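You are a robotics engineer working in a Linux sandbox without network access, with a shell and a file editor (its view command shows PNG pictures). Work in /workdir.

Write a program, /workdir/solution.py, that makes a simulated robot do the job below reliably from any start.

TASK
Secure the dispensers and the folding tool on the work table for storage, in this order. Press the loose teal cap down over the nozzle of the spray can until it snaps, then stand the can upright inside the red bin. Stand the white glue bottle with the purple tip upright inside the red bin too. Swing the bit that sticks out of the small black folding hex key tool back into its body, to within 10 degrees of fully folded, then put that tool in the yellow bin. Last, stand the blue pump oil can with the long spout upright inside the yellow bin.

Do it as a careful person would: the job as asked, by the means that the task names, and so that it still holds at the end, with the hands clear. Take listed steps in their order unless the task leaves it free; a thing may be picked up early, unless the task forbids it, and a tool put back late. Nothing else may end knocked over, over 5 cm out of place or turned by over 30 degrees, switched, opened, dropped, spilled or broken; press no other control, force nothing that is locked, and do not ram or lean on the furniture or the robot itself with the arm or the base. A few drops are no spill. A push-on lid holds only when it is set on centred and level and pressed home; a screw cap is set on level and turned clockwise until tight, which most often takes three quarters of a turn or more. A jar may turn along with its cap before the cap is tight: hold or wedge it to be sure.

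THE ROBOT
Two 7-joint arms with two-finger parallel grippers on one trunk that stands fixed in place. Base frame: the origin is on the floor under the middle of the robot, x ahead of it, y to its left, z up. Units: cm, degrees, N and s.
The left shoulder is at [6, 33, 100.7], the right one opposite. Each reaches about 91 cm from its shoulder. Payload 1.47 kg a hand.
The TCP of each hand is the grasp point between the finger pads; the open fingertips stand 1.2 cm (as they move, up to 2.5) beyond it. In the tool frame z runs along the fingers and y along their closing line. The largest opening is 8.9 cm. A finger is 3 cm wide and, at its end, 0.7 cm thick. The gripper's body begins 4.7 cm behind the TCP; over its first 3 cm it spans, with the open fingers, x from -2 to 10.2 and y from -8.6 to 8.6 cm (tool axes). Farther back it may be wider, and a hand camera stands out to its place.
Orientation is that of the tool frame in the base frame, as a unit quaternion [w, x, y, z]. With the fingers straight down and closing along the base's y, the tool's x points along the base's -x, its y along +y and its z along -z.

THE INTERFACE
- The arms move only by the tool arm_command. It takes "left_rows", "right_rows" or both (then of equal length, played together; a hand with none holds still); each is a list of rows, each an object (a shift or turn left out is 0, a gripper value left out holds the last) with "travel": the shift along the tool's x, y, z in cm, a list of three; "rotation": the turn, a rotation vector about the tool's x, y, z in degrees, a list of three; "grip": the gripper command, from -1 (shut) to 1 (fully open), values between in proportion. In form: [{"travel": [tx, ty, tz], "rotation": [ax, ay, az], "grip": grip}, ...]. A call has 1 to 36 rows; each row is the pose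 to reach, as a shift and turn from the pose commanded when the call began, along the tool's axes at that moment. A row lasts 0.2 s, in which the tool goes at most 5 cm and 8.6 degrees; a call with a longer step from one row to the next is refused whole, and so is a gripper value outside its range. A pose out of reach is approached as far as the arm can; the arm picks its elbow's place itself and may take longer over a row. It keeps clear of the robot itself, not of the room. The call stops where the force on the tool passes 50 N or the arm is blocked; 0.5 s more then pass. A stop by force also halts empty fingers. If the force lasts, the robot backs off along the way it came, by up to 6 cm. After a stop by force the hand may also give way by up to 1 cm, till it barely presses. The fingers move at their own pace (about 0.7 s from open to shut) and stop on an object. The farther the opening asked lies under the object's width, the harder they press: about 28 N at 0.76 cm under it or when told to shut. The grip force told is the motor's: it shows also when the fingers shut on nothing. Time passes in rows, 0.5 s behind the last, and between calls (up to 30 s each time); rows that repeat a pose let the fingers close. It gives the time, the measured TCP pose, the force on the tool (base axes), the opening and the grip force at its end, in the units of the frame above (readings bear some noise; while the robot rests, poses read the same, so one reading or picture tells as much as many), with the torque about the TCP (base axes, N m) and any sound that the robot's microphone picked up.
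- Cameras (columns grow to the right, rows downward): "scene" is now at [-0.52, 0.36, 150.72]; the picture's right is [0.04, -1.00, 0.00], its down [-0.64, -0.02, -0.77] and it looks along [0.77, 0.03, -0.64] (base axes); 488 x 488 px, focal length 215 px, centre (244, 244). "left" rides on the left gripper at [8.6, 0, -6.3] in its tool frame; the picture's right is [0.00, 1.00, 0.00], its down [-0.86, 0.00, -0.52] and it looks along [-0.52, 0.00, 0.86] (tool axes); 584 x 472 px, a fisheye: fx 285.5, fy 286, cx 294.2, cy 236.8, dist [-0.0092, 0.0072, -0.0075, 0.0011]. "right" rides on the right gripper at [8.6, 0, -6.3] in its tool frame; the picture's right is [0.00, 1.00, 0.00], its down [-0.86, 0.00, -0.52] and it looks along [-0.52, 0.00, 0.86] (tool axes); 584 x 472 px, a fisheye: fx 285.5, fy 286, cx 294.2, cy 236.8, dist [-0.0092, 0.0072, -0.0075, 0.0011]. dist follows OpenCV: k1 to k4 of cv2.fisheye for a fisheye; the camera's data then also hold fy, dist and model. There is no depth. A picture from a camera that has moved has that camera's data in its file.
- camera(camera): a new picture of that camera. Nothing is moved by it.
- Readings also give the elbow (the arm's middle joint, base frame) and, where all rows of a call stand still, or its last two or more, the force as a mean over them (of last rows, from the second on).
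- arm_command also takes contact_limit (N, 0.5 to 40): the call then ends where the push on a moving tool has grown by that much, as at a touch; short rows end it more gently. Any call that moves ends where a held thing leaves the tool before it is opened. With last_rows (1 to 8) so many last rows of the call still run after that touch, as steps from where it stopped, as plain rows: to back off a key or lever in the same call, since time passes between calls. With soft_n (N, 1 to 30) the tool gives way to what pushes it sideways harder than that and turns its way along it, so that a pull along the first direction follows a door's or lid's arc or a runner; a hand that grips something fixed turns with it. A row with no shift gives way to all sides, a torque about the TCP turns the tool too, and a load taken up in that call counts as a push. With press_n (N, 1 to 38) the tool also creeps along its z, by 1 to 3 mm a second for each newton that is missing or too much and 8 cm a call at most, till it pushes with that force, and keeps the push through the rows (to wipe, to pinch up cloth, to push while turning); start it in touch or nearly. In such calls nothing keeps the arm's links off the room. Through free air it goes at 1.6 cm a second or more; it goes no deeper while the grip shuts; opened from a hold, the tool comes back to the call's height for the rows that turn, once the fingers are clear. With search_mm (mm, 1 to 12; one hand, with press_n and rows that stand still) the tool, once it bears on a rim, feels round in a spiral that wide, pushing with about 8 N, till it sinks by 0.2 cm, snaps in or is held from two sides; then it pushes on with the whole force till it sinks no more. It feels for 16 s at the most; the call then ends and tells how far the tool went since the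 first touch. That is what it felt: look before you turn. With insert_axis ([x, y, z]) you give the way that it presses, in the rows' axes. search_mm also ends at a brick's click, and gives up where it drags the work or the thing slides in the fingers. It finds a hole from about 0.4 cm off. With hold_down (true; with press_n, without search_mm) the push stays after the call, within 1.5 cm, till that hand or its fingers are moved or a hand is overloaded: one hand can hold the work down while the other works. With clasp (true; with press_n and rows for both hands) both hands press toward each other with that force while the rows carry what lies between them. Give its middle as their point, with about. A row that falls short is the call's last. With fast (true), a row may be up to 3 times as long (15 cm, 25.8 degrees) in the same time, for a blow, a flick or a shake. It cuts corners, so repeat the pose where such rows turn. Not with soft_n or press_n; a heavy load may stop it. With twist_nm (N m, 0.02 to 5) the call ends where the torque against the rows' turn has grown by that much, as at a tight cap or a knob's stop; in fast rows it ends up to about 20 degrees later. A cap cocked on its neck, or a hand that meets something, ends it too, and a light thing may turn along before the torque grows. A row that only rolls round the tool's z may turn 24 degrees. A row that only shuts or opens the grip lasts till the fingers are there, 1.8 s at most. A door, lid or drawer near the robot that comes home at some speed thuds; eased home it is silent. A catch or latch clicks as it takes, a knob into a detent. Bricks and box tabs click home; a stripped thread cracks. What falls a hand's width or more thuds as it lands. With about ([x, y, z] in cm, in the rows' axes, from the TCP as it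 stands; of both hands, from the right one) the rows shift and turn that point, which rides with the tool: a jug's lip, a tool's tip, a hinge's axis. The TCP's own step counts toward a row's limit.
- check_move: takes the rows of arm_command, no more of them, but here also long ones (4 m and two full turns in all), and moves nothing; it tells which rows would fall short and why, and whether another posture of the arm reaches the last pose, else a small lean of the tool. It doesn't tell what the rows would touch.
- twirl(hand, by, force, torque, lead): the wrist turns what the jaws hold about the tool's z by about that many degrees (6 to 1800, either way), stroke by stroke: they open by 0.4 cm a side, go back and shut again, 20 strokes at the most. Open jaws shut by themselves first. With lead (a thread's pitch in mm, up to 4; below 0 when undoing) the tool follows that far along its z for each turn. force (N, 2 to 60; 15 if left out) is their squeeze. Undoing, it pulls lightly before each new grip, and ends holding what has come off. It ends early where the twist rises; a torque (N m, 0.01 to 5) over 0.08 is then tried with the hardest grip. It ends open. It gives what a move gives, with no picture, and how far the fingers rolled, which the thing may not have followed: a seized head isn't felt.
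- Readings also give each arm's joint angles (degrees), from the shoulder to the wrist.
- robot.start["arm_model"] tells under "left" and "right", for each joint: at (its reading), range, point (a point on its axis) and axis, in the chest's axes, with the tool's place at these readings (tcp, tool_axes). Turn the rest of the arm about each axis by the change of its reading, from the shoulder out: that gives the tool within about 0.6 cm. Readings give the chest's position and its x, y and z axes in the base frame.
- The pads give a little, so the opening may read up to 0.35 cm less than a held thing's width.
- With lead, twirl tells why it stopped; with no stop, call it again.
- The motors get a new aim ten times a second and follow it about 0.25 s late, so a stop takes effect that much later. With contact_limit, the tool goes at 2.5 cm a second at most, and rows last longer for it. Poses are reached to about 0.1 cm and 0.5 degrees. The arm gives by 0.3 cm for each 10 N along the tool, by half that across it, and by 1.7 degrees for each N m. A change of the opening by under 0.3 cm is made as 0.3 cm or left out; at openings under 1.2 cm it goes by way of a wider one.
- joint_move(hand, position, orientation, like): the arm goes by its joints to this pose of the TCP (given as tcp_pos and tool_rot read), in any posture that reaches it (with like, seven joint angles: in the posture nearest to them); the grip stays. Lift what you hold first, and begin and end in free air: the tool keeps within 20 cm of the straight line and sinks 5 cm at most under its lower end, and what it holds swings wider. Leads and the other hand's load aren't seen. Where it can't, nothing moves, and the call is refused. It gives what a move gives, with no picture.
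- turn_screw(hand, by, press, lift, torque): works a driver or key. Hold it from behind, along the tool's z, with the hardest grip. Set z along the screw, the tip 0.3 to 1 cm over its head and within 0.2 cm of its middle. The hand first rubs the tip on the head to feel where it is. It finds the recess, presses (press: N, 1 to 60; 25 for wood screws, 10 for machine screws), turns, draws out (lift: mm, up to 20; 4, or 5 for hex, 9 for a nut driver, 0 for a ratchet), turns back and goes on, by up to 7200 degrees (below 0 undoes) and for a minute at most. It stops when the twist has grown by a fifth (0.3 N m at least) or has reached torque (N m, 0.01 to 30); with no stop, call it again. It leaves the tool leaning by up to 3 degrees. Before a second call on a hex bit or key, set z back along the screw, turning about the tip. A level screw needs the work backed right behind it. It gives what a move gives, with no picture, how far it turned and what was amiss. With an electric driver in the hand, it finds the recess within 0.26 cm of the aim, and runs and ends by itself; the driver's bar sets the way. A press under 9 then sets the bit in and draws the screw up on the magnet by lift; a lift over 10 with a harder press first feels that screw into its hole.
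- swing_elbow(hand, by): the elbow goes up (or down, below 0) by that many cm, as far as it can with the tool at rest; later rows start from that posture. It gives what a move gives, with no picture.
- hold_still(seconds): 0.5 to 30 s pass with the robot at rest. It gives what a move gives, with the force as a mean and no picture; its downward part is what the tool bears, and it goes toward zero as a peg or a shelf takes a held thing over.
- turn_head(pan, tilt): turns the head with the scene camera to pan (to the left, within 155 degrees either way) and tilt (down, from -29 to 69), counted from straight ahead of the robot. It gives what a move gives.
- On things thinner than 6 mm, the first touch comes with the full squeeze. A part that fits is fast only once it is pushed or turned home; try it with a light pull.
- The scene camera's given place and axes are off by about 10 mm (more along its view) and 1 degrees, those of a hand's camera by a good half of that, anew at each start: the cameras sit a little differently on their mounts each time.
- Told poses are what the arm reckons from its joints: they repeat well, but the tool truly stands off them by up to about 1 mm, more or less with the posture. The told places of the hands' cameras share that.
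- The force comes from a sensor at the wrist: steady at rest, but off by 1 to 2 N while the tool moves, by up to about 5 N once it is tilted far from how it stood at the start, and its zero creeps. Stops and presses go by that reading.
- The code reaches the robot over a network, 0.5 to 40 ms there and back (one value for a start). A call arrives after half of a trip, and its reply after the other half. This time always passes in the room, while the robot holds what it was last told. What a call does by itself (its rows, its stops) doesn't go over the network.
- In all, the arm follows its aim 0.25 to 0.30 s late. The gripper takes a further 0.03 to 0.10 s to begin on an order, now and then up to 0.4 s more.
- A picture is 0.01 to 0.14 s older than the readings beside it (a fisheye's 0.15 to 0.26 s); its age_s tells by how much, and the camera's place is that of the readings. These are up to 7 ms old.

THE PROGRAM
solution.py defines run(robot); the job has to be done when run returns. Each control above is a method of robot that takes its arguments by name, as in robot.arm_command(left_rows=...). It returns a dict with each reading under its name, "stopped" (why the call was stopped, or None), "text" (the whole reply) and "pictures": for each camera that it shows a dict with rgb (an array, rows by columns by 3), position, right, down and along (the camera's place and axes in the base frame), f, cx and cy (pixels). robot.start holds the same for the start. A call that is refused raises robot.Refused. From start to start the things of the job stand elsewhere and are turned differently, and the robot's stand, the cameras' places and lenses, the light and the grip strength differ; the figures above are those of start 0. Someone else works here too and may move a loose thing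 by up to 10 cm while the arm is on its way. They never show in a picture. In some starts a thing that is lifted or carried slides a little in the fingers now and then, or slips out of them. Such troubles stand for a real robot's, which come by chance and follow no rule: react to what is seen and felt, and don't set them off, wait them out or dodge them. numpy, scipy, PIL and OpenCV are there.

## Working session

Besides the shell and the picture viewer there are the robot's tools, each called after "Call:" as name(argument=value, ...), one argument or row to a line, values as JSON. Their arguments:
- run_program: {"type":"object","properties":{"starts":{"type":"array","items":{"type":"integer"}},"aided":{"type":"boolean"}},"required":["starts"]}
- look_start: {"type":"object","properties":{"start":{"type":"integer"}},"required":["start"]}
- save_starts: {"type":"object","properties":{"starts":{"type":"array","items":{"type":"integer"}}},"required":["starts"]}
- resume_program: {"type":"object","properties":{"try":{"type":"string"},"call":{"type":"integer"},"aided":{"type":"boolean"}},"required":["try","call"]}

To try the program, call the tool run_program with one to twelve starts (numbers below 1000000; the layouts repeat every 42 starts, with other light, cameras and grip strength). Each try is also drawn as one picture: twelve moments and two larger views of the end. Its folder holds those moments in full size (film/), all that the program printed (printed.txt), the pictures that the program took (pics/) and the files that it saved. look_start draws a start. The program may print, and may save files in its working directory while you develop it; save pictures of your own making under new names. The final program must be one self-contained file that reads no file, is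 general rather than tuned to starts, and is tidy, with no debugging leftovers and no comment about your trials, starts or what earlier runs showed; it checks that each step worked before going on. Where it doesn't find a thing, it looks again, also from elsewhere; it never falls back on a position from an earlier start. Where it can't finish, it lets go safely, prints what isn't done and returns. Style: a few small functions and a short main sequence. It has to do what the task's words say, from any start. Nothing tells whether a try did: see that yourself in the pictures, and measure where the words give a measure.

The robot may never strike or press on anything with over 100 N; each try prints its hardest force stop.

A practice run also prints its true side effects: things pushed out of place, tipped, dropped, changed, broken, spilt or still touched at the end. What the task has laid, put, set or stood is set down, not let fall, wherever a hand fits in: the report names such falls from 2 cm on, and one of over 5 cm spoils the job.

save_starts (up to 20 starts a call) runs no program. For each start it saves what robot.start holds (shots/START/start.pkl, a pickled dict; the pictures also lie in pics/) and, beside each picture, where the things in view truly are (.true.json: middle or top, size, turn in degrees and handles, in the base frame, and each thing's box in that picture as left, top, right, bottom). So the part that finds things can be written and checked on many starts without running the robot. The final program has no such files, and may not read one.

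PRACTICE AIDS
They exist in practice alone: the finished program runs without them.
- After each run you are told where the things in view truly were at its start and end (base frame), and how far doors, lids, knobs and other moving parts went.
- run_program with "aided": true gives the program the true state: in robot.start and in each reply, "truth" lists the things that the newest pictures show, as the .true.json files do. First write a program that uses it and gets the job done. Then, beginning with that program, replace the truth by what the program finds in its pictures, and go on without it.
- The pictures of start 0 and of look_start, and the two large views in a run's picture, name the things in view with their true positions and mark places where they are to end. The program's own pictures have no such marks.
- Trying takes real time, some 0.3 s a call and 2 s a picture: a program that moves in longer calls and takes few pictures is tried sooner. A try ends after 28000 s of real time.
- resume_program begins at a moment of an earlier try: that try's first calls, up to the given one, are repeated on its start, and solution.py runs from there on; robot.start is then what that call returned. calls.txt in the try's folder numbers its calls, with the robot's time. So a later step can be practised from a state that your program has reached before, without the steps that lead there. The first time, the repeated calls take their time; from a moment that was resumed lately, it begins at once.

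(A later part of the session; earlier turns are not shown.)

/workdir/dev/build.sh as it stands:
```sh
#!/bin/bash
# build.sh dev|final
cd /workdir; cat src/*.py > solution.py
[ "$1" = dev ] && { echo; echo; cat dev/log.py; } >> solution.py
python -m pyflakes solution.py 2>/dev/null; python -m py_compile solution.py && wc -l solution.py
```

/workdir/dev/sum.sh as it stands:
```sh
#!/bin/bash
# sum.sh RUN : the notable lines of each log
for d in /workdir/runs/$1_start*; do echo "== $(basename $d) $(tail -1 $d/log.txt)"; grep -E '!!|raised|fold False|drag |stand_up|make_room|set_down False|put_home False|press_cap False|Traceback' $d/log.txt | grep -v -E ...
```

```bash
cd /workdir; dev/sum.sh 056 | cut -c1-200; grep -v "hold \|carry \|way " runs/056_start192/log.txt | sed -n '/plan tool/,$p' | cut -c1-210 | head -120
```

```text
== 056_start185 [312 473s] real 803
[74 91s] make_room  (1s)
== 056_start186 [277 448s] real 828
== 056_start187 [281 431s] real 768
== 056_start188 [286 457s] real 818
== 056_start189 [276 426s] real 800
== 056_start190 [294 477s] real 826
== 056_start191 [280 449s] real 777
== 056_start192 [626 983s] real 1646
[189 270s]   !! arm_command stopped in row 5 (left hand): the held thing left the tool;  
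[192 275s] fold raised Lost('the tool is not in the fingers')
[227 345s]   !! arm_command stopped in row 7 (left hand): the held thing left the tool;  thud
[254 387s] drag left pull [ 5.6 -4.2] tilt 15 (0s)
[278 430s]   !! arm_command stopped in row 12 (left hand): the held thing left the tool; thud
[281 434s] fold raised Lost('the tool is not in the fingers')
[312 484s] drag right pull [-5.05  4.85] tilt 30 (1s)
[348 557s]   !! arm_command stopped in row 6 (left hand): the held thing left the tool;  thud
[375 589s] grab raised Lost('the tool is not where it was seen')
[398 625s]   !! arm_command stopped in row 13 (left hand): the held thing left the tool; thud
[401 629s] fold raised Lost('the tool is not in the fingers')
[446 714s] put_home False (0s)
[448 720s]   !! arm_command stopped in row 15 (right hand): the arm was blocked (forearm 
[474 760s]   !! arm_command stopped in row 6 (left hand): the held thing left the tool;  thud
[497 788s]   !! arm_command stopped in row 3 (left hand): the held thing left the tool;  
[520 817s]   !! arm_command stopped in row 3 (left hand): the held thing left the tool;  
== 056_start193 [300 472s] real 878
[196 301s] put_home False (1s)
== 056_start194 [304 476s] real 847
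[241 372s]   !! arm_command stopped in row 4 (right hand): the held thing left the tool; 
[179 243s] plan tool folding left grasp [7] gap 3.0 (3s)
[184 254s]   see tool n1 q 0.68 [70.85 12.26 71.59] face 1.92/0.30 yaw 60 tilt 0 bit 1.43 keys 0.07 tbit 178.0 moved 0.2 err [-0.05 -0.24] -0.4 ttilt 1
[186 259s] grab l [70.62 11.89 74.77] w 4.11 F [-0.9  0.4  0. ] q [   8   73    1   41   27   79 -119] (0s)
[187 261s] pick l [70.5  11.87 77.52] w 4.11 F [-0.7  0.8 -1.1] q [   8   69    1   42   27   81 -118] (0s)
[189 270s]   !! arm_command stopped in row 5 (left hand): the held thing left the tool;  
[190 271s]   let_go tool w 0.0 z 2.73 at [63.92 18.71]
[192 275s] fold raised Lost('the tool is not in the fingers')
[198 282s]   see yellow bin n2 q 0.85 [63.27 36.3  71.59] face 0.70/0.00 yaw 10 tilt 0 moved 0.1 err [ 0.17 -0.2 ] 0.4 ttilt 0
[204 287s]   see tool n2 q 0.88 [62.54 19.43 71.59] face 1.01/0.24 yaw -99 tilt 0 bit 0.67 keys 0.07 tbit 172.8 moved 2.0 err [ 0.14 -0.17] 0.4 ttilt 1
[204 287s] plan tool folding left grasp [7] gap 2.2 (2s)
[209 296s]   see tool n1 q 0.68 [62.46 19.73 71.59] face 1.82/0.28 yaw -98 tilt 0 bit 1.41 keys 0.07 tbit 172.8 moved 0.3 err [0.06 0.13] 0.6 ttilt 1
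[211 302s] grab l [62.66 20.21 74.79] w 4.11 F [-0.8 -0.5  0.6] q [ 24  44  -2  92 -34  56 126] (0s)
[212 303s] pick l [62.59 20.07 77.58] w 4.11 F [-0.8  0.4 -1.3] q [ 24  41  -2  93 -33  59 125] (0s)
[217 319s]   sweep at [67.   12.   85.79] pitch 68 yaw -90
[224 342s] fold True bit 0.0 keys [6.7, 7.6, 7.1, 7.7, 10.8] depth [np.float64(1.92)] (0s)
[226 343s]   see yellow bin n1 q 0.00 [63.27 36.3  71.59] face 0.00/0.00 yaw 10 tilt 0 moved 0.0 err [ 0.17 -0.2 ] 0.4 ttilt 0
[227 345s]   !! arm_command stopped in row 7 (left hand): the held thing left the tool;  thud
[228 346s]   let_go tool w 0.0 z 15.88 at [67.11 29.33]
[230 348s] put_home raised Lost('the tool is not in the fingers')
[236 355s]   see yellow bin n2 q 0.90 [63.23 36.31 71.59] face 0.69/0.00 yaw 10 tilt 0 moved 0.0 err [ 0.13 -0.19] 0.4 ttilt 0
[242 360s]   see tool n2 q 0.48 [79.99 23.04 71.59] face 0.16/0.12 yaw -89 tilt 0 bit 0.01 keys 0.08 tbit 5.8 moved 13.2 err [15.89 15.14] -78.2 ttilt 90
[242 360s]   see tool on edge n2 q 0.41 [79.14 23.05 71.59] face 0.19/0.16 yaw 91 tilt 0  
[242 360s]   see fallen tool n2 q 0.41 lean 90 ttilt 90 err [15.04 15.15  0.14]
[248 365s]   see tool n4 q 0.50 [92.15 48.41 71.59] face 0.15/0.10 yaw -171 tilt 0 bit 0.02 keys 0.06 tbit 5.8 moved 32.8 err [28.05 40.51] -160.1 ttilt 90
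[248 365s]   see tool on edge n4 q 0.83 [64.11  7.7  71.59] face 0.39/0.32 yaw 53 tilt 0  
[248 365s]   see fallen tool n4 q 0.83 lean 90 ttilt 90 err [ 0.01 -0.2   0.14]
[254 387s] drag left pull [ 5.6 -4.2] tilt 15 (0s)
[260 392s]   see yellow bin n2 q 0.89 [63.25 36.35 71.59] face 0.70/0.00 yaw 10 tilt 0 moved 0.0 err [ 0.15 -0.15] 0.2 ttilt 0
[266 398s]   see tool n2 q 0.82 [65.07  7.15 71.59] face 0.40/0.33 yaw 48 tilt 0 bit 0.04 keys 0.06 tbit 7.0 moved 4.8 err [-0.13  0.05] 177.9 ttilt 1
[266 398s] plan tool folding left grasp [7] gap 3.0 (4s)
[271 411s]   see tool n1 q 0.74 [65.12  6.9  71.59] face 0.59/0.33 yaw 49 tilt 0 bit 0.08 keys 0.07 tbit 7.0 moved 0.3 err [-0.08 -0.2 ] 179.1 ttilt 1
[273 416s] grab l [64.61  6.57 74.82] w 4.11 F [-0.5  0.6  0.1] q [  14   63    2   58   26   76 -127] (0s)
[274 417s] pick l [64.56  6.65 77.64] w 4.11 F [-0.8  0.8 -1.7] q [  14   60    2   59   26   77 -126] (0s)
[278 430s]   !! arm_command stopped in row 12 (left hand): the held thing left the tool; thud
[279 432s]   let_go tool w 0.0 z 12.67 at [66.96 15.22]
[281 434s] fold raised Lost('the tool is not in the fingers')
[287 440s]   see yellow bin n2 q 0.88 [63.25 36.32 71.59] face 0.70/0.00 yaw 10 tilt 0 moved 0.0 err [ 0.15 -0.18] 0.4 ttilt 0
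[293 445s]   see tool n2 q 0.86 [68.29 -3.01 71.59] face 0.39/0.35 yaw -14 tilt 0 bit 0.06 keys 0.15 tbit 11.1 moved 15.0 err [-0.01 -0.01] -179.8 ttilt 1
[293 445s] plan tool folding NONE (0s)
[293 445s] plan tool onward_spots NONE (0s)
[299 458s]   see tool n1 q 0.50 [68.7  -2.99 71.59] face 0.45/0.31 yaw 166 tilt 0 bit 0.00 keys 0.08 tbit 11.1 moved 0.4 err [0.4  0.01] 0.4 ttilt 1
[306 465s]   see tool n2 q 0.79 [68.48 -2.86 71.59] face 0.33/0.36 yaw -16 tilt 0 bit 0.06 keys 0.08 tbit 11.1 moved 0.2 err [0.18 0.14] 178.2 ttilt 1
[306 465s]   see tool on edge n2 q 0.52 [68.57 -2.95 71.59] face 0.33/0.32 yaw 3 tilt 0  
[306 465s]   see fallen tool n2 q 0.52 lean 90 ttilt 1 err [0.27 0.05 1.04]
[312 484s] drag right pull [-5.05  4.85] tilt 30 (1s)
[319 492s]   see yellow bin n2 q 0.90 [63.26 36.3  71.59] face 0.70/0.00 yaw 10 tilt 0 moved 0.0 err [ 0.16 -0.2 ] 0.4 ttilt 0
[325 498s]   see tool n2 q 0.86 [64.44  1.25 71.59] face 0.40/0.30 yaw 165 tilt 0 bit 0.02 keys 0.09 tbit 1.8 moved 1.3 err [0.04 0.05] 0.3 ttilt 1
[325 498s] plan tool folding left grasp [6] gap 0.8 (3s)
[330 507s]   see tool n1 q 0.61 [64.61  0.96 71.59] face 0.70/0.30 yaw 163 tilt 0 bit 0.02 keys 0.09 tbit 1.8 moved 0.3 err [ 0.21 -0.24] -1.6 ttilt 1
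[332 512s] grab l [65.2   0.99 74.74] w 4.07 F [-0.4  0.6  0.2] q [32 46 -3 96 -9 19 23] (0s)
[333 514s] pick l [65.16  1.12 77.58] w 4.07 F [-0.2  0.6 -1.5] q [32 42 -3 97 -9 22 22] (0s)
[338 532s]   sweep at [67.   12.   87.65] pitch 68 yaw -105
[345 554s] fold True bit 0.0 keys [11.0, 14.5, 12.6, 14.1, 21.6] depth [np.float64(2.1)] (0s)
[347 555s]   see yellow bin n1 q 0.00 [63.26 36.3  71.59] face 0.00/0.00 yaw 10 tilt 0 moved 0.0 err [ 0.16 -0.2 ] 0.4 ttilt 0
[348 557s]   !! arm_command stopped in row 6 (left hand): the held thing left the tool;  thud
[349 558s]   let_go tool w 0.0 z 15.05 at [67.5 26.7]
[351 562s] put_home raised Lost('the tool is not in the fingers')
[357 567s]   see yellow bin n2 q 0.90 [63.26 36.29 71.59] face 0.70/0.00 yaw 10 tilt 0 moved 0.0 err [ 0.16 -0.21] 0.3 ttilt 0
[363 572s]   see tool n2 q 0.78 [72.27 10.64 71.59] face 0.25/0.26 yaw -61 tilt 0 bit 0.02 keys 0.08 tbit 10.9 moved 14.3 err [ 0.07 -0.26] 179.6 ttilt 1
[363 572s]   see tool on edge n2 q 0.40 [72.43 10.69 71.59] face 0.25/0.24 yaw -46 tilt 0  
[363 572s]   see fallen tool n2 q 0.40 lean 90 ttilt 1 err [ 0.23 -0.21  1.04]
[363 572s] plan tool folding left grasp [0] gap 3.0 (2s)
[368 582s]   see tool n1 q 0.63 [72.34 10.31 71.59] face 0.63/0.25 yaw 120 tilt 0 bit 0.04 keys 0.11 tbit 10.9 moved 0.3 err [ 0.14 -0.59] 0.8 ttilt 1
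[375 589s]   see tool n2 q 0.76 [72.19 10.73 71.59] face 0.42/0.34 yaw 119 tilt 0 bit 0.02 keys 0.11 tbit 10.9 moved 0.1 err [-0.01 -0.17] -0.0 ttilt 1
[375 589s]   see tool on edge n2 q 0.55 [85.46 11.35 71.59] face 0.14/0.10 yaw -126 tilt 0  
[375 589s]   see fallen tool n2 q 0.55 lean 90 ttilt 1 err [13.26  0.45  1.04]
[375 589s] grab raised Lost('the tool is not where it was seen')
[375 589s] pick raised Lost('the tool is not where it was seen')
[381 595s]   see yellow bin n2 q 0.90 [63.28 36.3  71.59] face 0.70/0.00 yaw 10 tilt 0 moved 0.0 err [ 0.18 -0.2 ] 0.4 ttilt 0
[387 600s]   see tool n2 q 0.80 [72.32 10.66 71.59] face 0.43/0.35 yaw 118 tilt 0 bit 0.02 keys 0.10 tbit 10.9 moved 0.1 err [ 0.12 -0.24] -1.5 ttilt 1
[387 600s] plan tool folding left grasp [7] gap 3.0 (2s)
[392 609s]   see tool n1 q 0.70 [72.38 10.4  71.59] face 0.59/0.34 yaw 118 tilt 0 bit 0.03 keys 0.13 tbit 10.9 moved 0.3 err [ 0.18 -0.5 ] -0.8 ttilt 1
[394 614s] grab l [72.64 10.04 74.86] w 4.07 F [-0.4  0.7  2.1] q [  9  52   8  84  35  29 -78] (0s)
[395 615s] pick l [72.54  9.99 77.46] w 4.07 F [-0.5  1.5 -1.6] q [ 10  49   7  86  34  30 -76] (0s)
[398 625s]   !! arm_command stopped in row 13 (left hand): the held thing left the tool; thud
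[399 626s]   let_go tool w 0.0 z 10.83 at [67.04 15.3 ]
[401 629s] fold raised Lost('the tool is not in the fingers')
[407 636s]   see yellow bin n2 q 0.87 [63.27 36.3  71.59] face 0.70/0.00 yaw 10 tilt 0 moved 0.0 err [ 0.17 -0.2 ] 0.4 ttilt 0
[413 640s]   see tool n2 q 0.86 [70.7   3.1  71.59] face 0.71/0.57 yaw 24 tilt 0 bit 0.06 keys 0.38 tbit 13.7 moved 9.7 err [-0.  -0.2] 1.0 ttilt 179
[413 640s] plan tool folding right grasp [8] gap 1.0 (2s)
[419 652s]   see tool n1 q 0.65 [71.01  3.6  71.59] face 1.11/0.96 yaw -157 tilt 0 bit 0.01 keys 0.60 tbit 13.7 moved 0.6 err [0.31 0.3 ] -180.0 ttilt 179
[427 661s]   see tool n2 q 0.89 [70.73  3.19 71.59] face 0.70/0.64 yaw 22 tilt 0 bit 0.04 keys 0.33 tbit 13.7 moved 0.1 err [ 0.03 -0.11] -0.8 ttilt 179
[433 673s] grab r [68.32  3.11 74.68] w 4.11 F [-0.2  0.2  0.7] q [ 37  53  -8  85 -30  20  61] (1s)
[434 674s] pick r [68.48  3.06 77.57] w 4.11 F [ 0.   0.1 -1.2] q [ 37  50  -7  86 -30  22  59] (1s)
[439 692s]   sweep at [67.   14.25 84.19] pitch 20 yaw -90
[446 714s] fold True bit -0.0 keys [-0.0, 23.7, 0.8, 21.0, 23.1] depth [np.float64(1.79)] (0s)
[446 714s] put_home False (0s)
[448 720s]   !! arm_command stopped in row 15 (right hand): the arm was blocked (forearm 
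[448 720s]   let_go tool w 4.07 z 1.54 at [68.09 13.23]
[450 724s] set_down True r [67.36 12.67 98.43] w 5.13 F [-0.2  0.3  1.1] q [ 13  60  47  43 -17  67 -53] (0s)
[450 724s] put_aside  (1s)
[457 732s]   see yellow bin n2 q 0.89 [63.27 36.33 71.59] face 0.70/0.00 yaw 10 tilt 0 moved 0.0 err [ 0.17 -0.17] 0.1 ttilt 0
[463 738s]   see tool n2 q 0.89 [68.09 16.07 71.59] face 0.66/0.55 yaw -84 tilt 0 bit 0.01 keys 0.36 tbit -0.0 moved 0.5 err [-0.01 -0.03] 179.3 ttilt 179
[463 738s] plan tool homes left grasp [7] gap 3.0 (4s)
[468 750s]   see tool n1 q 0.70 [68.09 15.9  71.59] face 1.18/0.63 yaw -83 tilt 0 bit 0.00 keys 0.57 tbit -0.0 moved 0.2 err [-0.01 -0.2 ] -180.0 ttilt 179
[470 755s] grab l [68.07 16.71 74.91] w 4.11 F [-1.8  0.2  2.6] q [ 26  64  -4  55 -23  77 129] (0s)
[471 756s] pick l [67.95 16.83 77.45] w 4.11 F [-0.7 -0.1 -1.5] q [ 24  61  -1  56 -25  80 128] (0s)
[473 758s]   see yellow bin n1 q 0.70 [62.99 36.19 71.59] face 0.00/0.00 yaw 10 tilt 0 moved 0.3 err [-0.11 -0.31] 0.3 ttilt 0
[474 760s]   !! arm_command stopped in row 6 (left hand): the held thing left the tool;  thud
[475 761s]   let_go tool w 0.0 z 15.9 at [67.69 27.91]
[477 763s] set_down raised Lost('the tool is not in the fingers')
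[477 763s] put_home raised Lost('the tool is not in the fingers')
[483 770s]   see yellow bin n2 q 0.86 [63.26 36.28 71.59] face 0.70/0.00 yaw 10 tilt 0 moved 0.0 err [ 0.16 -0.22] 0.4 ttilt 0
[489 775s]   see tool n2 q 0.85 [69.43 22.93 71.59] face 0.60/0.61 yaw -122 tilt 0 bit 0.02 keys 0.31 tbit -0.0 moved 4.3 err [ 0.13 -0.07] 179.4 ttilt 179
[489 775s] plan tool homes left grasp [7] gap 0.8 (1s)
[494 782s]   see tool n1 q 0.68 [69.54 23.12 71.59] face 1.00/0.91 yaw -122 tilt 0 bit 0.02 keys 0.57 tbit -0.0 moved 0.2 err [0.24 0.12] 179.1 ttilt 179
[496 786s] grab l [69.78 23.5  74.85] w 4.11 F [-0.4 -0.3  0. ] q [ 19  47  -4  90 -40  42 105] (0s)
[497 788s]   !! arm_command stopped in row 3 (left hand): the held thing left the tool;  
[498 789s]   let_go tool w 0.0 z 2.82 at [69.82 23.49]
[500 792s] pick raised Lost('the tool is not in the fingers')
[506 798s]   see yellow bin n2 q 0.90 [63.28 36.31 71.59] face 0.70/0.00 yaw 10 tilt 0 moved 0.0 err [ 0.18 -0.19] 0.4 ttilt 0
[512 803s]   see tool n2 q 0.85 [69.94 23.37 71.59] face 0.64/0.59 yaw -122 tilt 0 bit 0.04 keys 0.33 tbit -0.0 moved 0.7 err [ 0.24 -0.13] -180.0 ttilt 179
[512 803s] plan tool homes left grasp [7] gap 0.5 (1s)
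[517 811s]   see tool n1 q 0.68 [69.86 23.34 71.59] face 1.06/0.89 yaw -122 tilt 0 bit 0.02 keys 0.54 tbit -0.0 moved 0.1 err [ 0.16 -0.16] -179.6 ttilt 179
[519 815s] grab l [70.16 24.05 74.83] w 4.07 F [-0.8  0.2  2.7] q [ 19  52  -3  79 -34  55 112] (0s)
[520 817s]   !! arm_command stopped in row 3 (left hand): the held thing left the tool;  
[521 818s]   let_go tool w 0.0 z 2.77 at [70.18 24.1 ]
[523 821s] pick raised Lost('the tool is not in the fingers')
[529 828s]   see yellow bin n2 q 0.88 [63.29 36.31 71.59] face 0.70/0.00 yaw 10 tilt 0 moved 0.0 err [ 0.19 -0.19] 0.4 ttilt 0
[535 833s]   see tool n2 q 0.82 [70.38 23.74 71.59] face 0.67/0.60 yaw -103 tilt 0 bit 0.03 keys 0.35 tbit -0.0 moved 0.5 err [ 0.08 -0.06] -179.9 ttilt 179
```

```bash
cd /workdir; dev/build.sh final; grep -n -i "truth\|pickle\|open(\|print(\|start[0-9]" solution.py; awk 'length>120' solution.py | wc -l; cp solution.py dev/final_v1.py
```

```text
1728 solution.py
1726:            print(f'Stopped: {trouble}. Not done:', '; '.join(what for what, _ in steps[done:]))
0
```

Call:
run_program(
  starts=[32,33,34,35,36,37,38,39,40,41],
  aided=false,
)

```text
start 32: the program ran to its end; ended at 427 s after 276 calls; force stops 0; side effects: none; picture: runs/057_start32/film.png
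truly, at the start (base frame, cm): contact cleaner can middle [69.6, 17.5, 79.6], turned 111.0 degrees; glue bottle middle [69.7, -30.0, 80.2], turned -171.0 degrees; folding hex key tool middle [54.8, 13.8, 72.6], turned -156.0 degrees; parts bin middle [61.6, 38.3, 77.7], turned 91.0 degrees; oil can middle [73.3, -46.9, 80.8], turned -93.0 degrees; parts bin top [61.6, 38.3, 71.9], turned 91.0 degrees; lid middle [57.0, 23.0, 73.8], turned 90.0 degrees; parts bin middle [63.4, -6.8, 77.7], turned 164.0 degrees; spare nozzle wheel middle [64.7, -15.0, 72.4], turned 164.0 degrees
truly, at the end (base frame, cm): contact cleaner can middle [65.0, -0.9, 80.0], turned 109.0 degrees; parts bin top [63.4, -6.8, 71.9], turned 164.0 degrees; glue bottle middle [62.9, -8.3, 80.6], turned -151.0 degrees; fold-out cross-head bit middle [66.1, 38.8, 73.1], turned to 0.1 degrees (shut 0.0, open 180.0); folding hex key tool middle [66.2, 40.1, 73.0], turned -179.0 degrees; parts bin middle [61.6, 38.3, 77.7], turned 91.0 degrees; oil can middle [55.4, 36.0, 81.2], turned 49.0 degrees; parts bin top [61.6, 38.3, 71.9], turned 91.0 degrees; grey fan plug middle [55.0, -72.5, 93.0], turned -180.0 degrees
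truly, parts that move: fold-out cross-head bit turns from 0 (shut) to 180 (open) degrees: 178 at the start, -0 to 178 on the way, 0.1 at the end; six millimetre hex key turns from 0 (shut) to 180 (open) degrees: 0 at the start, 0 to 0.1 on the way, 0.1 at the end; five millimetre hex key turns from 0 (shut) to 180 (open) degrees: 0 at the start, 0 to 0.1 on the way, 0.1 at the end; three millimetre hex key turns from 0 (shut) to 180 (open) degrees: 0 at the start, 0 to 0.1 on the way, 0.1 at the end; two millimetre hex key turns from 0 (shut) to 180 (open) degrees: 0 at the start, 0 to 0.1 on the way, 0.1 at the end; hand vacuum switch turns from -11 (shut) to 11 (open) degrees: -11 at the start, -11 to -11 on the way, -11 at the end; fan rotor turns from 0 (shut) to 360 (open) degrees: -0 at the start, -0 to -0 on the way, -0 at the end; four millimetre hex key turns from 0 (shut) to 180 (open) degrees: 0 at the start, 0 to 0.1 on the way, 0.1 at the end

start 33: the program ran to its end; ended at 448 s after 297 calls; force stops 0; side effects: none; picture: runs/057_start33/film.png
truly, at the start (base frame, cm): contact cleaner can middle [66.0, 11.0, 79.6], turned -76.0 degrees; glue bottle middle [63.1, -26.8, 80.2], turned 101.0 degrees; folding hex key tool middle [74.3, 19.7, 72.6], turned -85.0 degrees; parts bin middle [65.4, 45.5, 77.7], turned 48.0 degrees; oil can middle [68.4, -45.4, 80.8], turned -105.0 degrees
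truly, at the end (base frame, cm): contact cleaner can middle [67.6, -3.7, 80.0], turned -76.0 degrees; parts bin top [68.0, -10.0, 71.9], turned -180.0 degrees; glue bottle middle [67.7, -11.7, 80.6], turned 104.0 degrees; fold-out cross-head bit middle [68.8, 39.6, 73.1], turned to 0.1 degrees (shut 0.0, open 180.0); folding hex key tool middle [68.9, 41.0, 73.0], turned -177.0 degrees; parts bin middle [65.4, 45.5, 77.7], turned 48.0 degrees; oil can middle [62.1, 51.2, 81.2], turned -90.0 degrees; parts bin top [65.4, 45.5, 71.9], turned 48.0 degrees; grey fan plug middle [60.0, -72.5, 93.0], turned -180.0 degrees
truly, parts that move: fold-out cross-head bit turns from 0 (shut) to 180 (open) degrees: 178 at the start, -0 to 178 on the way, 0.1 at the end; six millimetre hex key turns from 0 (shut) to 180 (open) degrees: 0 at the start, 0 to 0.1 on the way, 0.1 at the end; five millimetre hex key turns from 0 (shut) to 180 (open) degrees: 0 at the start, 0 to 0.1 on the way, 0.1 at the end; four millimetre hex key turns from 0 (shut) to 180 (open) degrees: 0 at the start, 0 to 0.1 on the way, 0.1 at the end; three millimetre hex key turns from 0 (shut) to 180 (open) degrees: 0 at the start, 0 to 0.1 on the way, 0.1 at the end; two millimetre hex key turns from 0 (shut) to 180 (open) degrees: 0 at the start, 0 to 0.1 on the way, 0.1 at the end; hand vacuum switch turns from -11 (shut) to 11 (open) degrees: -11 at the start, -11 to -11 on the way, -11 at the end; dust cup release button slides from 0 (shut) to 3 (open) mm: -0 at the start, -0 to -0 on the way, -0 at the end

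start 34: the program ran to its end; ended at 457 s after 277 calls; force stops 0; side effects: none; picture: runs/057_start34/film.png
truly, at the start (base frame, cm): contact cleaner can middle [47.8, 17.0, 79.6], turned 6.0 degrees; parts bin top [54.2, -3.1, 71.9], turned 22.0 degrees; glue bottle middle [48.2, -22.8, 80.2], turned -6.0 degrees; folding hex key tool middle [62.8, 17.2, 72.6], turned -40.0 degrees; parts bin middle [54.6, 49.7, 77.7], turned -76.0 degrees; oil can middle [60.8, -45.4, 80.8], turned -44.0 degrees; parts bin top [54.6, 49.7, 71.9], turned -76.0 degrees; parts bin middle [54.2, -3.1, 77.7], turned 22.0 degrees; lid middle [52.0, 28.0, 73.8], turned 90.0 degrees; spare nozzle wheel middle [53.0, 5.3, 72.4], turned 22.0 degrees
truly, at the end (base frame, cm): contact cleaner can middle [56.7, -8.8, 80.0], turned 3.0 degrees; parts bin top [54.2, -3.1, 71.9], turned 22.0 degrees; glue bottle middle [53.6, -1.6, 80.6], turned -23.0 degrees; folding hex key tool middle [49.8, 51.0, 73.0], turned -166.0 degrees; parts bin middle [54.6, 49.7, 77.7], turned -76.0 degrees; oil can middle [55.5, 51.6, 81.2], turned -22.0 degrees; parts bin top [54.6, 49.7, 71.9], turned -76.0 degrees; grey fan plug middle [50.0, -67.5, 93.0], turned -180.0 degrees; six millimetre hex key middle [48.7, 52.9, 73.0], turned to 0.1 degrees (shut 0.0, open 180.0); five millimetre hex key middle [49.6, 53.1, 73.0], turned to 0.1 degrees (shut 0.0, open 180.0)
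truly, parts that move: fold-out cross-head bit turns from 0 (shut) to 180 (open) degrees: 178 at the start, -0 to 178 on the way, 0.1 at the end; four millimetre hex key turns from 0 (shut) to 180 (open) degrees: 0 at the start, 0 to 0.1 on the way, 0.1 at the end; five millimetre hex key turns from 0 (shut) to 180 (open) degrees: 0 at the start, 0 to 0.1 on the way, 0.1 at the end; six millimetre hex key turns from 0 (shut) to 180 (open) degrees: 0 at the start, 0 to 0.1 on the way, 0.1 at the end; three millimetre hex key turns from 0 (shut) to 180 (open) degrees: 0 at the start, 0 to 0.1 on the way, 0.1 at the end; hand vacuum switch turns from -11 (shut) to 11 (open) degrees: -11 at the start, -11 to -11 on the way, -11 at the end; fan rotor turns from 0 (shut) to 360 (open) degrees: -0 at the start, -0 to -0 on the way, -0 at the end; two millimetre hex key turns from 0 (shut) to 180 (open) degrees: 0 at the start, 0 to 0.1 on the way, 0.1 at the end

start 35: the program ran to its end; ended at 430 s after 278 calls; force stops 0; side effects: none; picture: runs/057_start35/film.png
truly, at the start (base frame, cm): contact cleaner can middle [30.6, 14.6, 79.6], turned 93.0 degrees; parts bin top [34.4, -2.1, 71.9], turned 100.0 degrees; glue bottle middle [31.5, -26.4, 80.2], turned 93.0 degrees; fold-out cross-head bit middle [45.3, 17.0, 72.5], turned to 178.0 degrees (shut 0.0, open 180.0); folding hex key tool middle [43.0, 21.7, 72.6], turned -152.0 degrees; parts bin middle [33.6, 46.5, 77.7], turned -154.0 degrees; oil can middle [58.5, -51.9, 80.8], turned 80.0 degrees; parts bin top [33.6, 46.5, 71.9], turned -154.0 degrees; parts bin middle [34.4, -2.1, 77.7], turned 100.0 degrees; lid middle [32.0, 28.0, 73.8], turned 90.0 degrees; spare nozzle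 wheel middle [27.7, -6.9, 72.4], turned 100.0 degrees; five millimetre hex key middle [42.3, 23.7, 72.7], turned to 0.0 degrees (shut 0.0, open 180.0); six millimetre hex key middle [41.5, 23.3, 72.7], turned to 0.0 degrees (shut 0.0, open 180.0); spare nozzle wheel middle [26.0, -1.6, 72.4], turned 100.0 degrees; hand vacuum cord middle [57.6, -7.5, 72.1]; silver hand vacuum middle [68.4, -9.3, 79.7], turned 85.0 degrees
truly, at the end (base frame, cm): contact cleaner can middle [40.3, -1.1, 80.0], turned 92.0 degrees; glue bottle middle [31.7, -0.6, 80.6], turned 99.0 degrees; fold-out cross-head bit middle [31.8, 51.0, 73.1], turned to 0.1 degrees (shut 0.0, open 180.0); folding hex key tool middle [33.1, 51.4, 73.0], turned 117.0 degrees; parts bin middle [33.6, 46.5, 77.7], turned -154.0 degrees; oil can middle [34.5, 39.9, 81.2], turned 68.0 degrees; grey fan plug middle [30.0, -67.5, 93.0], turned -180.0 degrees; five millimetre hex key middle [35.1, 52.1, 73.0], turned to 0.1 degrees (shut 0.0, open 180.0); three millimetre hex key middle [30.8, 51.3, 73.1], turned to 0.1 degrees (shut 0.0, open 180.0); six millimetre hex key middle [34.7, 52.9, 73.0], turned to 0.1 degrees (shut 0.0, open 180.0); fan cord middle [50.8, -54.2, 74.9]
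truly, parts that move: fold-out cross-head bit turns from 0 (shut) to 180 (open) degrees: 178 at the start, -0 to 178 on the way, 0.1 at the end; five millimetre hex key turns from 0 (shut) to 180 (open) degrees: 0 at the start, 0 to 0.1 on the way, 0.1 at the end; six millimetre hex key turns from 0 (shut) to 180 (open) degrees: 0 at the start, 0 to 0.1 on the way, 0.1 at the end; hand vacuum switch turns from -11 (shut) to 11 (open) degrees: -11 at the start, -11 to -11 on the way, -11 at the end; four millimetre hex key turns from 0 (shut) to 180 (open) degrees: 0 at the start, 0 to 0.1 on the way, 0.1 at the end; dust cup release button slides from 0 (shut) to 3 (open) mm: -0 at the start, -0 to -0 on the way, -0 at the end; fan rotor turns from 0 (shut) to 360 (open) degrees: -0 at the start, -0 to -0 on the way, -0 at the end; three millimetre hex key turns from 0 (shut) to 180 (open) degrees: 0 at the start, 0 to 0.1 on the way, 0.1 at the end

start 36: the program ran to its end; ended at 443 s after 278 calls; force stops 0; side effects: none; picture: runs/057_start36/film.png
truly, at the start (base frame, cm): contact cleaner can middle [56.5, 17.8, 79.6], turned -73.0 degrees; glue bottle middle [67.3, -22.9, 80.2], turned -35.0 degrees; folding hex key tool middle [69.5, 23.3, 72.6], turned 78.0 degrees; parts bin middle [65.3, 49.1, 77.7], turned 174.0 degrees; oil can middle [58.5, -37.9, 80.8], turned -117.0 degrees; lid middle [57.0, 28.0, 73.8], turned 90.0 degrees; parts bin middle [65.2, -2.4, 77.7], turned -8.0 degrees
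truly, at the end (base frame, cm): contact cleaner can middle [64.4, -8.7, 80.0], turned -76.0 degrees; glue bottle middle [65.5, -0.1, 80.6], turned -23.0 degrees; folding hex key tool middle [64.0, 53.7, 73.0], turned -96.0 degrees; parts bin middle [65.3, 49.1, 77.7], turned 174.0 degrees; oil can middle [67.0, 47.9, 81.2], turned -132.0 degrees; grey fan plug middle [55.0, -67.5, 93.0], turned -180.0 degrees
truly, parts that move: fold-out cross-head bit turns from 0 (shut) to 180 (open) degrees: 178 at the start, -0 to 178 on the way, 0.1 at the end; five millimetre hex key turns from 0 (shut) to 180 (open) degrees: 0 at the start, 0 to 0.1 on the way, 0.1 at the end; six millimetre hex key turns from 0 (shut) to 180 (open) degrees: 0 at the start, 0 to 0.1 on the way, 0.1 at the end; fan rotor turns from 0 (shut) to 360 (open) degrees: -0 at the start, -0 to -0 on the way, -0 at the end; four millimetre hex key turns from 0 (shut) to 180 (open) degrees: 0 at the start, 0 to 0.1 on the way, 0.1 at the end; two millimetre hex key turns from 0 (shut) to 180 (open) degrees: 0 at the start, 0 to 0.1 on the way, 0.1 at the end; three millimetre hex key turns from 0 (shut) to 180 (open) degrees: 0 at the start, 0 to 0.1 on the way, 0.1 at the end; hand vacuum switch turns from -11 (shut) to 11 (open) degrees: -11 at the start, -11 to -11 on the way, -11 at the end

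start 37: the program ran to its end; ended at 463 s after 284 calls; force stops 0; side effects: none; picture: runs/057_start37/film.png
truly, at the start (base frame, cm): contact cleaner can middle [39.1, 13.9, 79.6], turned 95.0 degrees; parts bin top [48.0, -5.0, 71.9], turned -180.0 degrees; glue bottle middle [53.8, -23.3, 80.2], turned -153.0 degrees; fold-out cross-head bit middle [51.8, 14.3, 72.5], turned to 178.0 degrees (shut 0.0, open 180.0); folding hex key tool middle [48.9, 18.7, 72.6], turned -144.0 degrees; parts bin middle [51.8, 47.0, 77.7], turned 180.0 degrees; oil can middle [46.7, -41.6, 80.8], turned 56.0 degrees; parts bin top [51.8, 47.0, 71.9], turned 180.0 degrees; lid middle [42.0, 28.0, 73.8], turned 90.0 degrees; parts bin middle [48.0, -5.0, 77.7], turned -180.0 degrees; six millimetre hex key middle [47.2, 20.1, 72.7], turned to 0.0 degrees (shut 0.0, open 180.0); five millimetre hex key middle [47.9, 20.6, 72.7], turned to 0.0 degrees (shut 0.0, open 180.0); spare nozzle wheel middle [46.0, -13.2, 72.4], turned -180.0 degrees; spare nozzle wheel middle [51.5, -12.5, 72.4], turned -180.0 degrees
truly, at the end (base frame, cm): contact cleaner can middle [48.4, 1.2, 80.0], turned 100.0 degrees; glue bottle middle [48.0, -6.7, 80.6], turned -136.0 degrees; fold-out cross-head bit middle [51.5, 51.3, 73.1], turned to 0.1 degrees (shut 0.0, open 180.0); folding hex key tool middle [50.2, 51.6, 73.0], turned -91.0 degrees; parts bin middle [51.8, 47.0, 77.7], turned 180.0 degrees; oil can middle [53.8, 40.7, 81.2], turned 138.0 degrees; grey fan plug middle [40.0, -67.5, 93.0], turned -180.0 degrees; six millimetre hex key middle [48.1, 51.0, 73.0], turned to 0.1 degrees (shut 0.0, open 180.0); five millimetre hex key middle [48.1, 51.9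, 73.0], turned to 0.1 degrees (shut 0.0, open 180.0); four millimetre hex key middle [48.1, 52.5, 73.0], turned to 0.1 degrees (shut 0.0, open 180.0)
truly, parts that move: fold-out cross-head bit turns from 0 (shut) to 180 (open) degrees: 178 at the start, -0 to 178 on the way, 0.1 at the end; six millimetre hex key turns from 0 (shut) to 180 (open) degrees: 0 at the start, 0 to 0.1 on the way, 0.1 at the end; five millimetre hex key turns from 0 (shut) to 180 (open) degrees: 0 at the start, 0 to 0.1 on the way, 0.1 at the end; dust cup release button slides from 0 (shut) to 3 (open) mm: -0 at the start, -0 to -0 on the way, -0 at the end; four millimetre hex key turns from 0 (shut) to 180 (open) degrees: 0 at the start, 0 to 0.1 on the way, 0.1 at the end; hand vacuum switch turns from -11 (shut) to 11 (open) degrees: -11 at the start, -11 to -11 on the way, -11 at the end; fan rotor turns from 0 (shut) to 360 (open) degrees: -0 at the start, -0 to -0 on the way, -0 at the end; three millimetre hex key turns from 0 (shut) to 180 (open) degrees: 0 at the start, 0 to 0.1 on the way, 0.1 at the end

start 38: the program ran to its end; ended at 703 s after 455 calls; force stops 0; side effects: none; picture: runs/057_start38/film.png
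truly, at the start (base frame, cm): contact cleaner can middle [56.2, 9.9, 79.6], turned -3.0 degrees; glue bottle middle [55.3, -26.7, 80.2], turned 13.0 degrees; folding hex key tool middle [72.2, 13.2, 72.6], turned 144.0 degrees; parts bin middle [65.5, 47.3, 77.7], turned -105.0 degrees; oil can middle [61.9, -53.7, 80.8], turned 65.0 degrees; lid middle [57.0, 23.0, 73.8], turned 90.0 degrees; parts bin middle [68.7, -9.9, 77.7], turned -1.0 degrees
truly, at the end (base frame, cm): contact cleaner can middle [68.8, -16.5, 80.0], turned -7.0 degrees; parts bin top [68.7, -9.9, 71.9], turned 0.0 degrees; glue bottle middle [68.7, -8.4, 80.6], turned -45.0 degrees; folding hex key tool middle [60.4, 46.5, 73.0], turned -15.0 degrees; parts bin middle [65.5, 47.3, 77.7], turned -105.0 degrees; oil can middle [66.2, 44.9, 81.2], turned 33.0 degrees; parts bin top [65.5, 47.3, 71.9], turned -105.0 degrees; grey fan plug middle [55.0, -72.5, 93.0], turned 180.0 degrees
truly, parts that move: fold-out cross-head bit turns from 0 (shut) to 180 (open) degrees: 178 at the start, -0 to 180 on the way, -0 at the end; six millimetre hex key turns from 0 (shut) to 180 (open) degrees: 0 at the start, 0 to 3.2 on the way, 0.2 at the end; five millimetre hex key turns from 0 (shut) to 180 (open) degrees: 0 at the start, 0 to 3.2 on the way, -0 at the end; two millimetre hex key turns from 0 (shut) to 180 (open) degrees: 0 at the start, 0 to 2.1 on the way, -0 at the end; three millimetre hex key turns from 0 (shut) to 180 (open) degrees: 0 at the start, 0 to 1.2 on the way, -0 at the end; four millimetre hex key turns from 0 (shut) to 180 (open) degrees: 0 at the start, 0 to 4.8 on the way, -0 at the end; hand vacuum switch turns from -11 (shut) to 11 (open) degrees: -11 at the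 start, -11 to -11 on the way, -11 at the end; fan rotor turns from 0 (shut) to 360 (open) degrees: -0 at the start, -0 to -0 on the way, -0 at the end

start 39: the program ran to its end; ended at 556 s after 339 calls; force stops 0; side effects: none; picture: runs/057_start39/film.png
truly, at the start (base frame, cm): contact cleaner can middle [47.9, 2.2, 79.6], turned 95.0 degrees; glue bottle middle [63.2, -26.6, 80.2], turned -97.0 degrees; folding hex key tool middle [64.6, 17.4, 72.6], turned 144.0 degrees; parts bin middle [59.1, 45.4, 77.7], turned 15.0 degrees; oil can middle [60.1, -44.5, 80.8], turned 79.0 degrees; lid middle [52.0, 23.0, 73.8], turned 90.0 degrees; parts bin middle [62.5, -9.5, 77.7], turned 0.0 degrees
truly, at the end (base frame, cm): contact cleaner can middle [62.7, -16.1, 80.0], turned 91.0 degrees; parts bin top [62.5, -9.5, 71.9], turned 0.0 degrees; glue bottle middle [62.6, -7.9, 80.6], turned -105.0 degrees; folding hex key tool middle [61.0, 41.0, 73.0], turned 150.0 degrees; parts bin middle [59.1, 45.4, 77.7], turned 15.0 degrees; oil can middle [55.7, 45.6, 81.2], turned 69.0 degrees; parts bin top [59.1, 45.4, 71.9], turned 15.0 degrees; grey fan plug middle [50.0, -72.5, 93.0], turned -180.0 degrees; lid middle [62.7, -16.1, 87.2], turned 91.0 degrees
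truly, parts that move: fold-out cross-head bit turns from 0 (shut) to 180 (open) degrees: 178 at the start, -0 to 178 on the way, 0.1 at the end; six millimetre hex key turns from 0 (shut) to 180 (open) degrees: 0 at the start, 0 to 0.1 on the way, 0.1 at the end; five millimetre hex key turns from 0 (shut) to 180 (open) degrees: 0 at the start, 0 to 0.1 on the way, 0.1 at the end; hand vacuum switch turns from -11 (shut) to 11 (open) degrees: -11 at the start, -11 to -11 on the way, -11 at the end; two millimetre hex key turns from 0 (shut) to 180 (open) degrees: 0 at the start, 0 to 0.1 on the way, 0.1 at the end; fan rotor turns from 0 (shut) to 360 (open) degrees: -0 at the start, -0 to -0 on the way, -0 at the end; three millimetre hex key turns from 0 (shut) to 180 (open) degrees: 0 at the start, 0 to 0.1 on the way, 0.1 at the end; four millimetre hex key turns from 0 (shut) to 180 (open) degrees: 0 at the start, 0 to 0.1 on the way, 0.1 at the end

start 40: the program ran to its end; ended at 423 s after 273 calls; force stops 0; side effects: none; picture: runs/057_start40/film.png
truly, at the start (base frame, cm): contact cleaner can middle [54.4, 19.0, 79.6], turned -153.0 degrees; parts bin top [62.4, 1.2, 71.9], turned -99.0 degrees; glue bottle middle [57.4, -20.7, 80.2], turned -124.0 degrees; folding hex key tool middle [70.5, 21.9, 72.6], turned 7.0 degrees; parts bin middle [64.6, 49.4, 77.7], turned -37.0 degrees; oil can middle [71.5, -40.0, 80.8], turned -13.0 degrees; parts bin top [64.6, 49.4, 71.9], turned -37.0 degrees; lid middle [57.0, 28.0, 73.8], turned 90.0 degrees
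truly, at the end (base frame, cm): contact cleaner can middle [56.0, 2.1, 80.0], turned -151.0 degrees; glue bottle middle [64.6, -1.1, 80.6], turned -99.0 degrees; fold-out cross-head bit middle [61.6, 46.0, 73.1], turned to 0.1 degrees (shut 0.0, open 180.0); folding hex key tool middle [60.6, 47.0, 73.0], turned -127.0 degrees; parts bin middle [64.6, 49.4, 77.7], turned -37.0 degrees; oil can middle [64.0, 52.1, 81.2], turned 5.0 degrees; parts bin top [64.6, 49.4, 71.9], turned -37.0 degrees; grey fan plug middle [55.0, -67.5, 93.0], turned -180.0 degrees
truly, parts that move: fold-out cross-head bit turns from 0 (shut) to 180 (open) degrees: 178 at the start, -0 to 178 on the way, 0.1 at the end; five millimetre hex key turns from 0 (shut) to 180 (open) degrees: 0 at the start, 0 to 0.1 on the way, 0.1 at the end; six millimetre hex key turns from 0 (shut) to 180 (open) degrees: 0 at the start, 0 to 0.1 on the way, 0.1 at the end; fan rotor turns from 0 (shut) to 360 (open) degrees: -0 at the start, -0 to -0 on the way, -0 at the end; three millimetre hex key turns from 0 (shut) to 180 (open) degrees: 0 at the start, 0 to 0.1 on the way, 0.1 at the end; four millimetre hex key turns from 0 (shut) to 180 (open) degrees: 0 at the start, 0 to 0.1 on the way, 0.1 at the end; two millimetre hex key turns from 0 (shut) to 180 (open) degrees: 0 at the start, 0 to 0.1 on the way, 0.1 at the end; hand vacuum switch turns from -11 (shut) to 11 (open) degrees: -11 at the start, -11 to -11 on the way, -11 at the end

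start 41: the program ran to its end; ended at 737 s after 470 calls; force stops 0; side effects: none; picture: runs/057_start41/film.png
truly, at the start (base frame, cm): contact cleaner can middle [69.7, 28.6, 79.6], turned 61.0 degrees; glue bottle middle [53.6, -25.9, 80.2], turned 132.0 degrees; folding hex key tool middle [69.6, 19.2, 72.6], turned -75.0 degrees; parts bin middle [60.4, 44.8, 77.7], turned -104.0 degrees; oil can middle [62.3, -50.0, 80.8], turned 53.0 degrees; parts bin top [60.4, 44.8, 71.9], turned -104.0 degrees; lid middle [57.0, 23.0, 73.8], turned 90.0 degrees; parts bin middle [63.1, -7.9, 77.7], turned -179.0 degrees
truly, at the end (base frame, cm): contact cleaner can middle [63.0, -1.3, 80.0], turned 58.0 degrees; parts bin top [63.1, -7.9, 71.9], turned -179.0 degrees; glue bottle middle [63.2, -9.5, 80.6], turned 91.0 degrees; folding hex key tool middle [56.6, 47.6, 73.0], turned -15.0 degrees; parts bin middle [60.4, 44.8, 77.7], turned -104.0 degrees; oil can middle [61.5, 42.4, 81.2], turned 34.0 degrees; parts bin top [60.4, 44.8, 71.9], turned -104.0 degrees; grey fan plug middle [55.0, -72.5, 93.0], turned 180.0 degrees; four millimetre hex key middle [56.3, 49.9, 72.9], turned to 1.5 degrees (shut 0.0, open 180.0)
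truly, parts that move: fold-out cross-head bit turns from 0 (shut) to 180 (open) degrees: 178 at the start, -0 to 178 on the way, -0 at the end; six millimetre hex key turns from 0 (shut) to 180 (open) degrees: 0 at the start, 0 to 1 on the way, 0.8 at the end; five millimetre hex key turns from 0 (shut) to 180 (open) degrees: 0 at the start, 0 to 1.7 on the way, 1.5 at the end; fan rotor turns from 0 (shut) to 360 (open) degrees: -0 at the start, -0 to -0 on the way, -0 at the end; hand vacuum switch turns from -11 (shut) to 11 (open) degrees: -11 at the start, -11 to -11 on the way, -11 at the end; four millimetre hex key turns from 0 (shut) to 180 (open) degrees: 0 at the start, 0 to 1.8 on the way, 1.5 at the end; three millimetre hex key turns from 0 (shut) to 180 (open) degrees: 0 at the start, 0 to 1.8 on the way, 1.3 at the end; two millimetre hex key turns from 0 (shut) to 180 (open) degrees: 0 at the start, 0 to 0.6 on the way, 0.3 at the end
```

```bash
cd /workdir; ls runs/057_start38; head -c 900 runs/057_start38/calls.txt; echo; for s in 32 33 34 35 36 37 38 39 40 41; do echo "== $s: printed: $(cat runs/057_start$s/printed.txt | head -c 200)"; grep -n -i "left the tool\|thud\|snap\|pop\|blocked\|passed\|refused" runs/057_start$s/calls.txt | cut -c1-200; done
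```

```text
calls.txt
film
film.png
pics
printed.txt
solution.py
1 0.8 s arm_command
2 1.8 s arm_command
3 5.3 s joint_move
4 10.0 s joint_move
5 11.0 s hold_still
6 11.0 s camera
7 12.5 s joint_move
8 13.5 s hold_still
9 13.5 s camera
10 15.0 s joint_move
11 16.0 s hold_still
12 16.0 s camera
13 19.1 s joint_move
14 20.1 s hold_still
15 20.1 s camera
16 22.8 s joint_move
17 23.8 s hold_still
18 23.8 s camera
19 26.7 s joint_move
20 27.7 s hold_still
21 27.7 s camera
22 29.6 s joint_move
23 30.6 s hold_still
24 30.6 s camera
25 32.6 s joint_move
26 33.6 s hold_still
27 33.6 s camera
28 36.0 s joint_move
29 38.3 s joint_move
30 39.3 s hold_still
31 39.3 s camera
32 41.9 s joint_move
33 42.9 s hold_still
34 42.9 s camera
35 45.9 s joint_move
36 46.9 s hold_still
37 46.9 s camera
38 48.6 s joint_move
39 49.6 s hold_still
40 49.6 s camera
41 51.5 s joint_move
42 52.5 s hold_still
43 52.5 s camera
44 59.8 s joint_move
45 61.7 s joint_move
46 62.7 s hold_st
== 32: printed: 
== 33: printed: 
== 34: printed: 
== 35: printed: 
== 36: printed: 
== 37: printed: 
== 38: printed: 
== 39: printed: 
== 40: printed: 
== 41: printed: 
```

View /workdir/runs/057_start38/film.png

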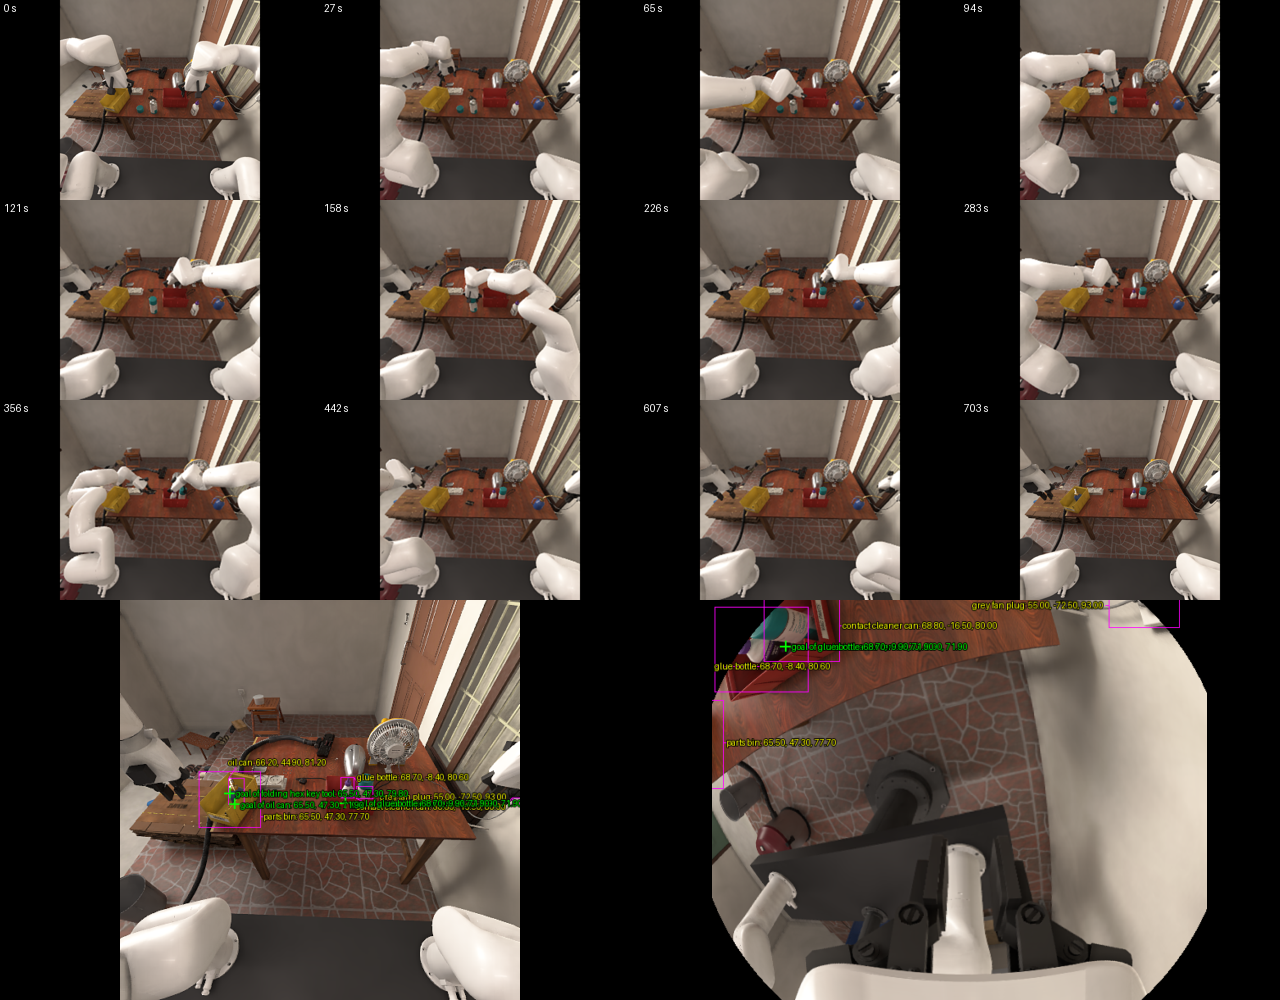

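```bash
cd /workdir; ls runs/057_start38/pics | head -8; ls runs/057_start38/pics | wc -l; ls runs/057_start38/film; cat runs/057_start38/pics/$(ls runs/057_start38/pics | grep json | tail -1) | head -c 700
```

```text
000_left.json
000_left.png
000_right.json
000_right.png
000_scene.json
000_scene.png
008_left.json
008_left.png
214
00_0s.png
01_27s.png
02_65s.png
03_94s.png
04_121s.png
05_158s.png
06_226s.png
07_283s.png
08_356s.png
09_442s.png
10_607s.png
11_703s.png
{"position": [71.19, 40.4, 108.33], "right": [0.2123, -0.9772, -0.0], "down": [-0.9756, -0.212, 0.0562], "along": [-0.0549, -0.012, -0.9984], "f": 285.5, "cx": 294.2, "cy": 236.8, "fy": 286.0, "dist": [-0.0092, 0.0072, -0.0075, 0.0011], "model": "fisheye", "age_s": 0.176}
```

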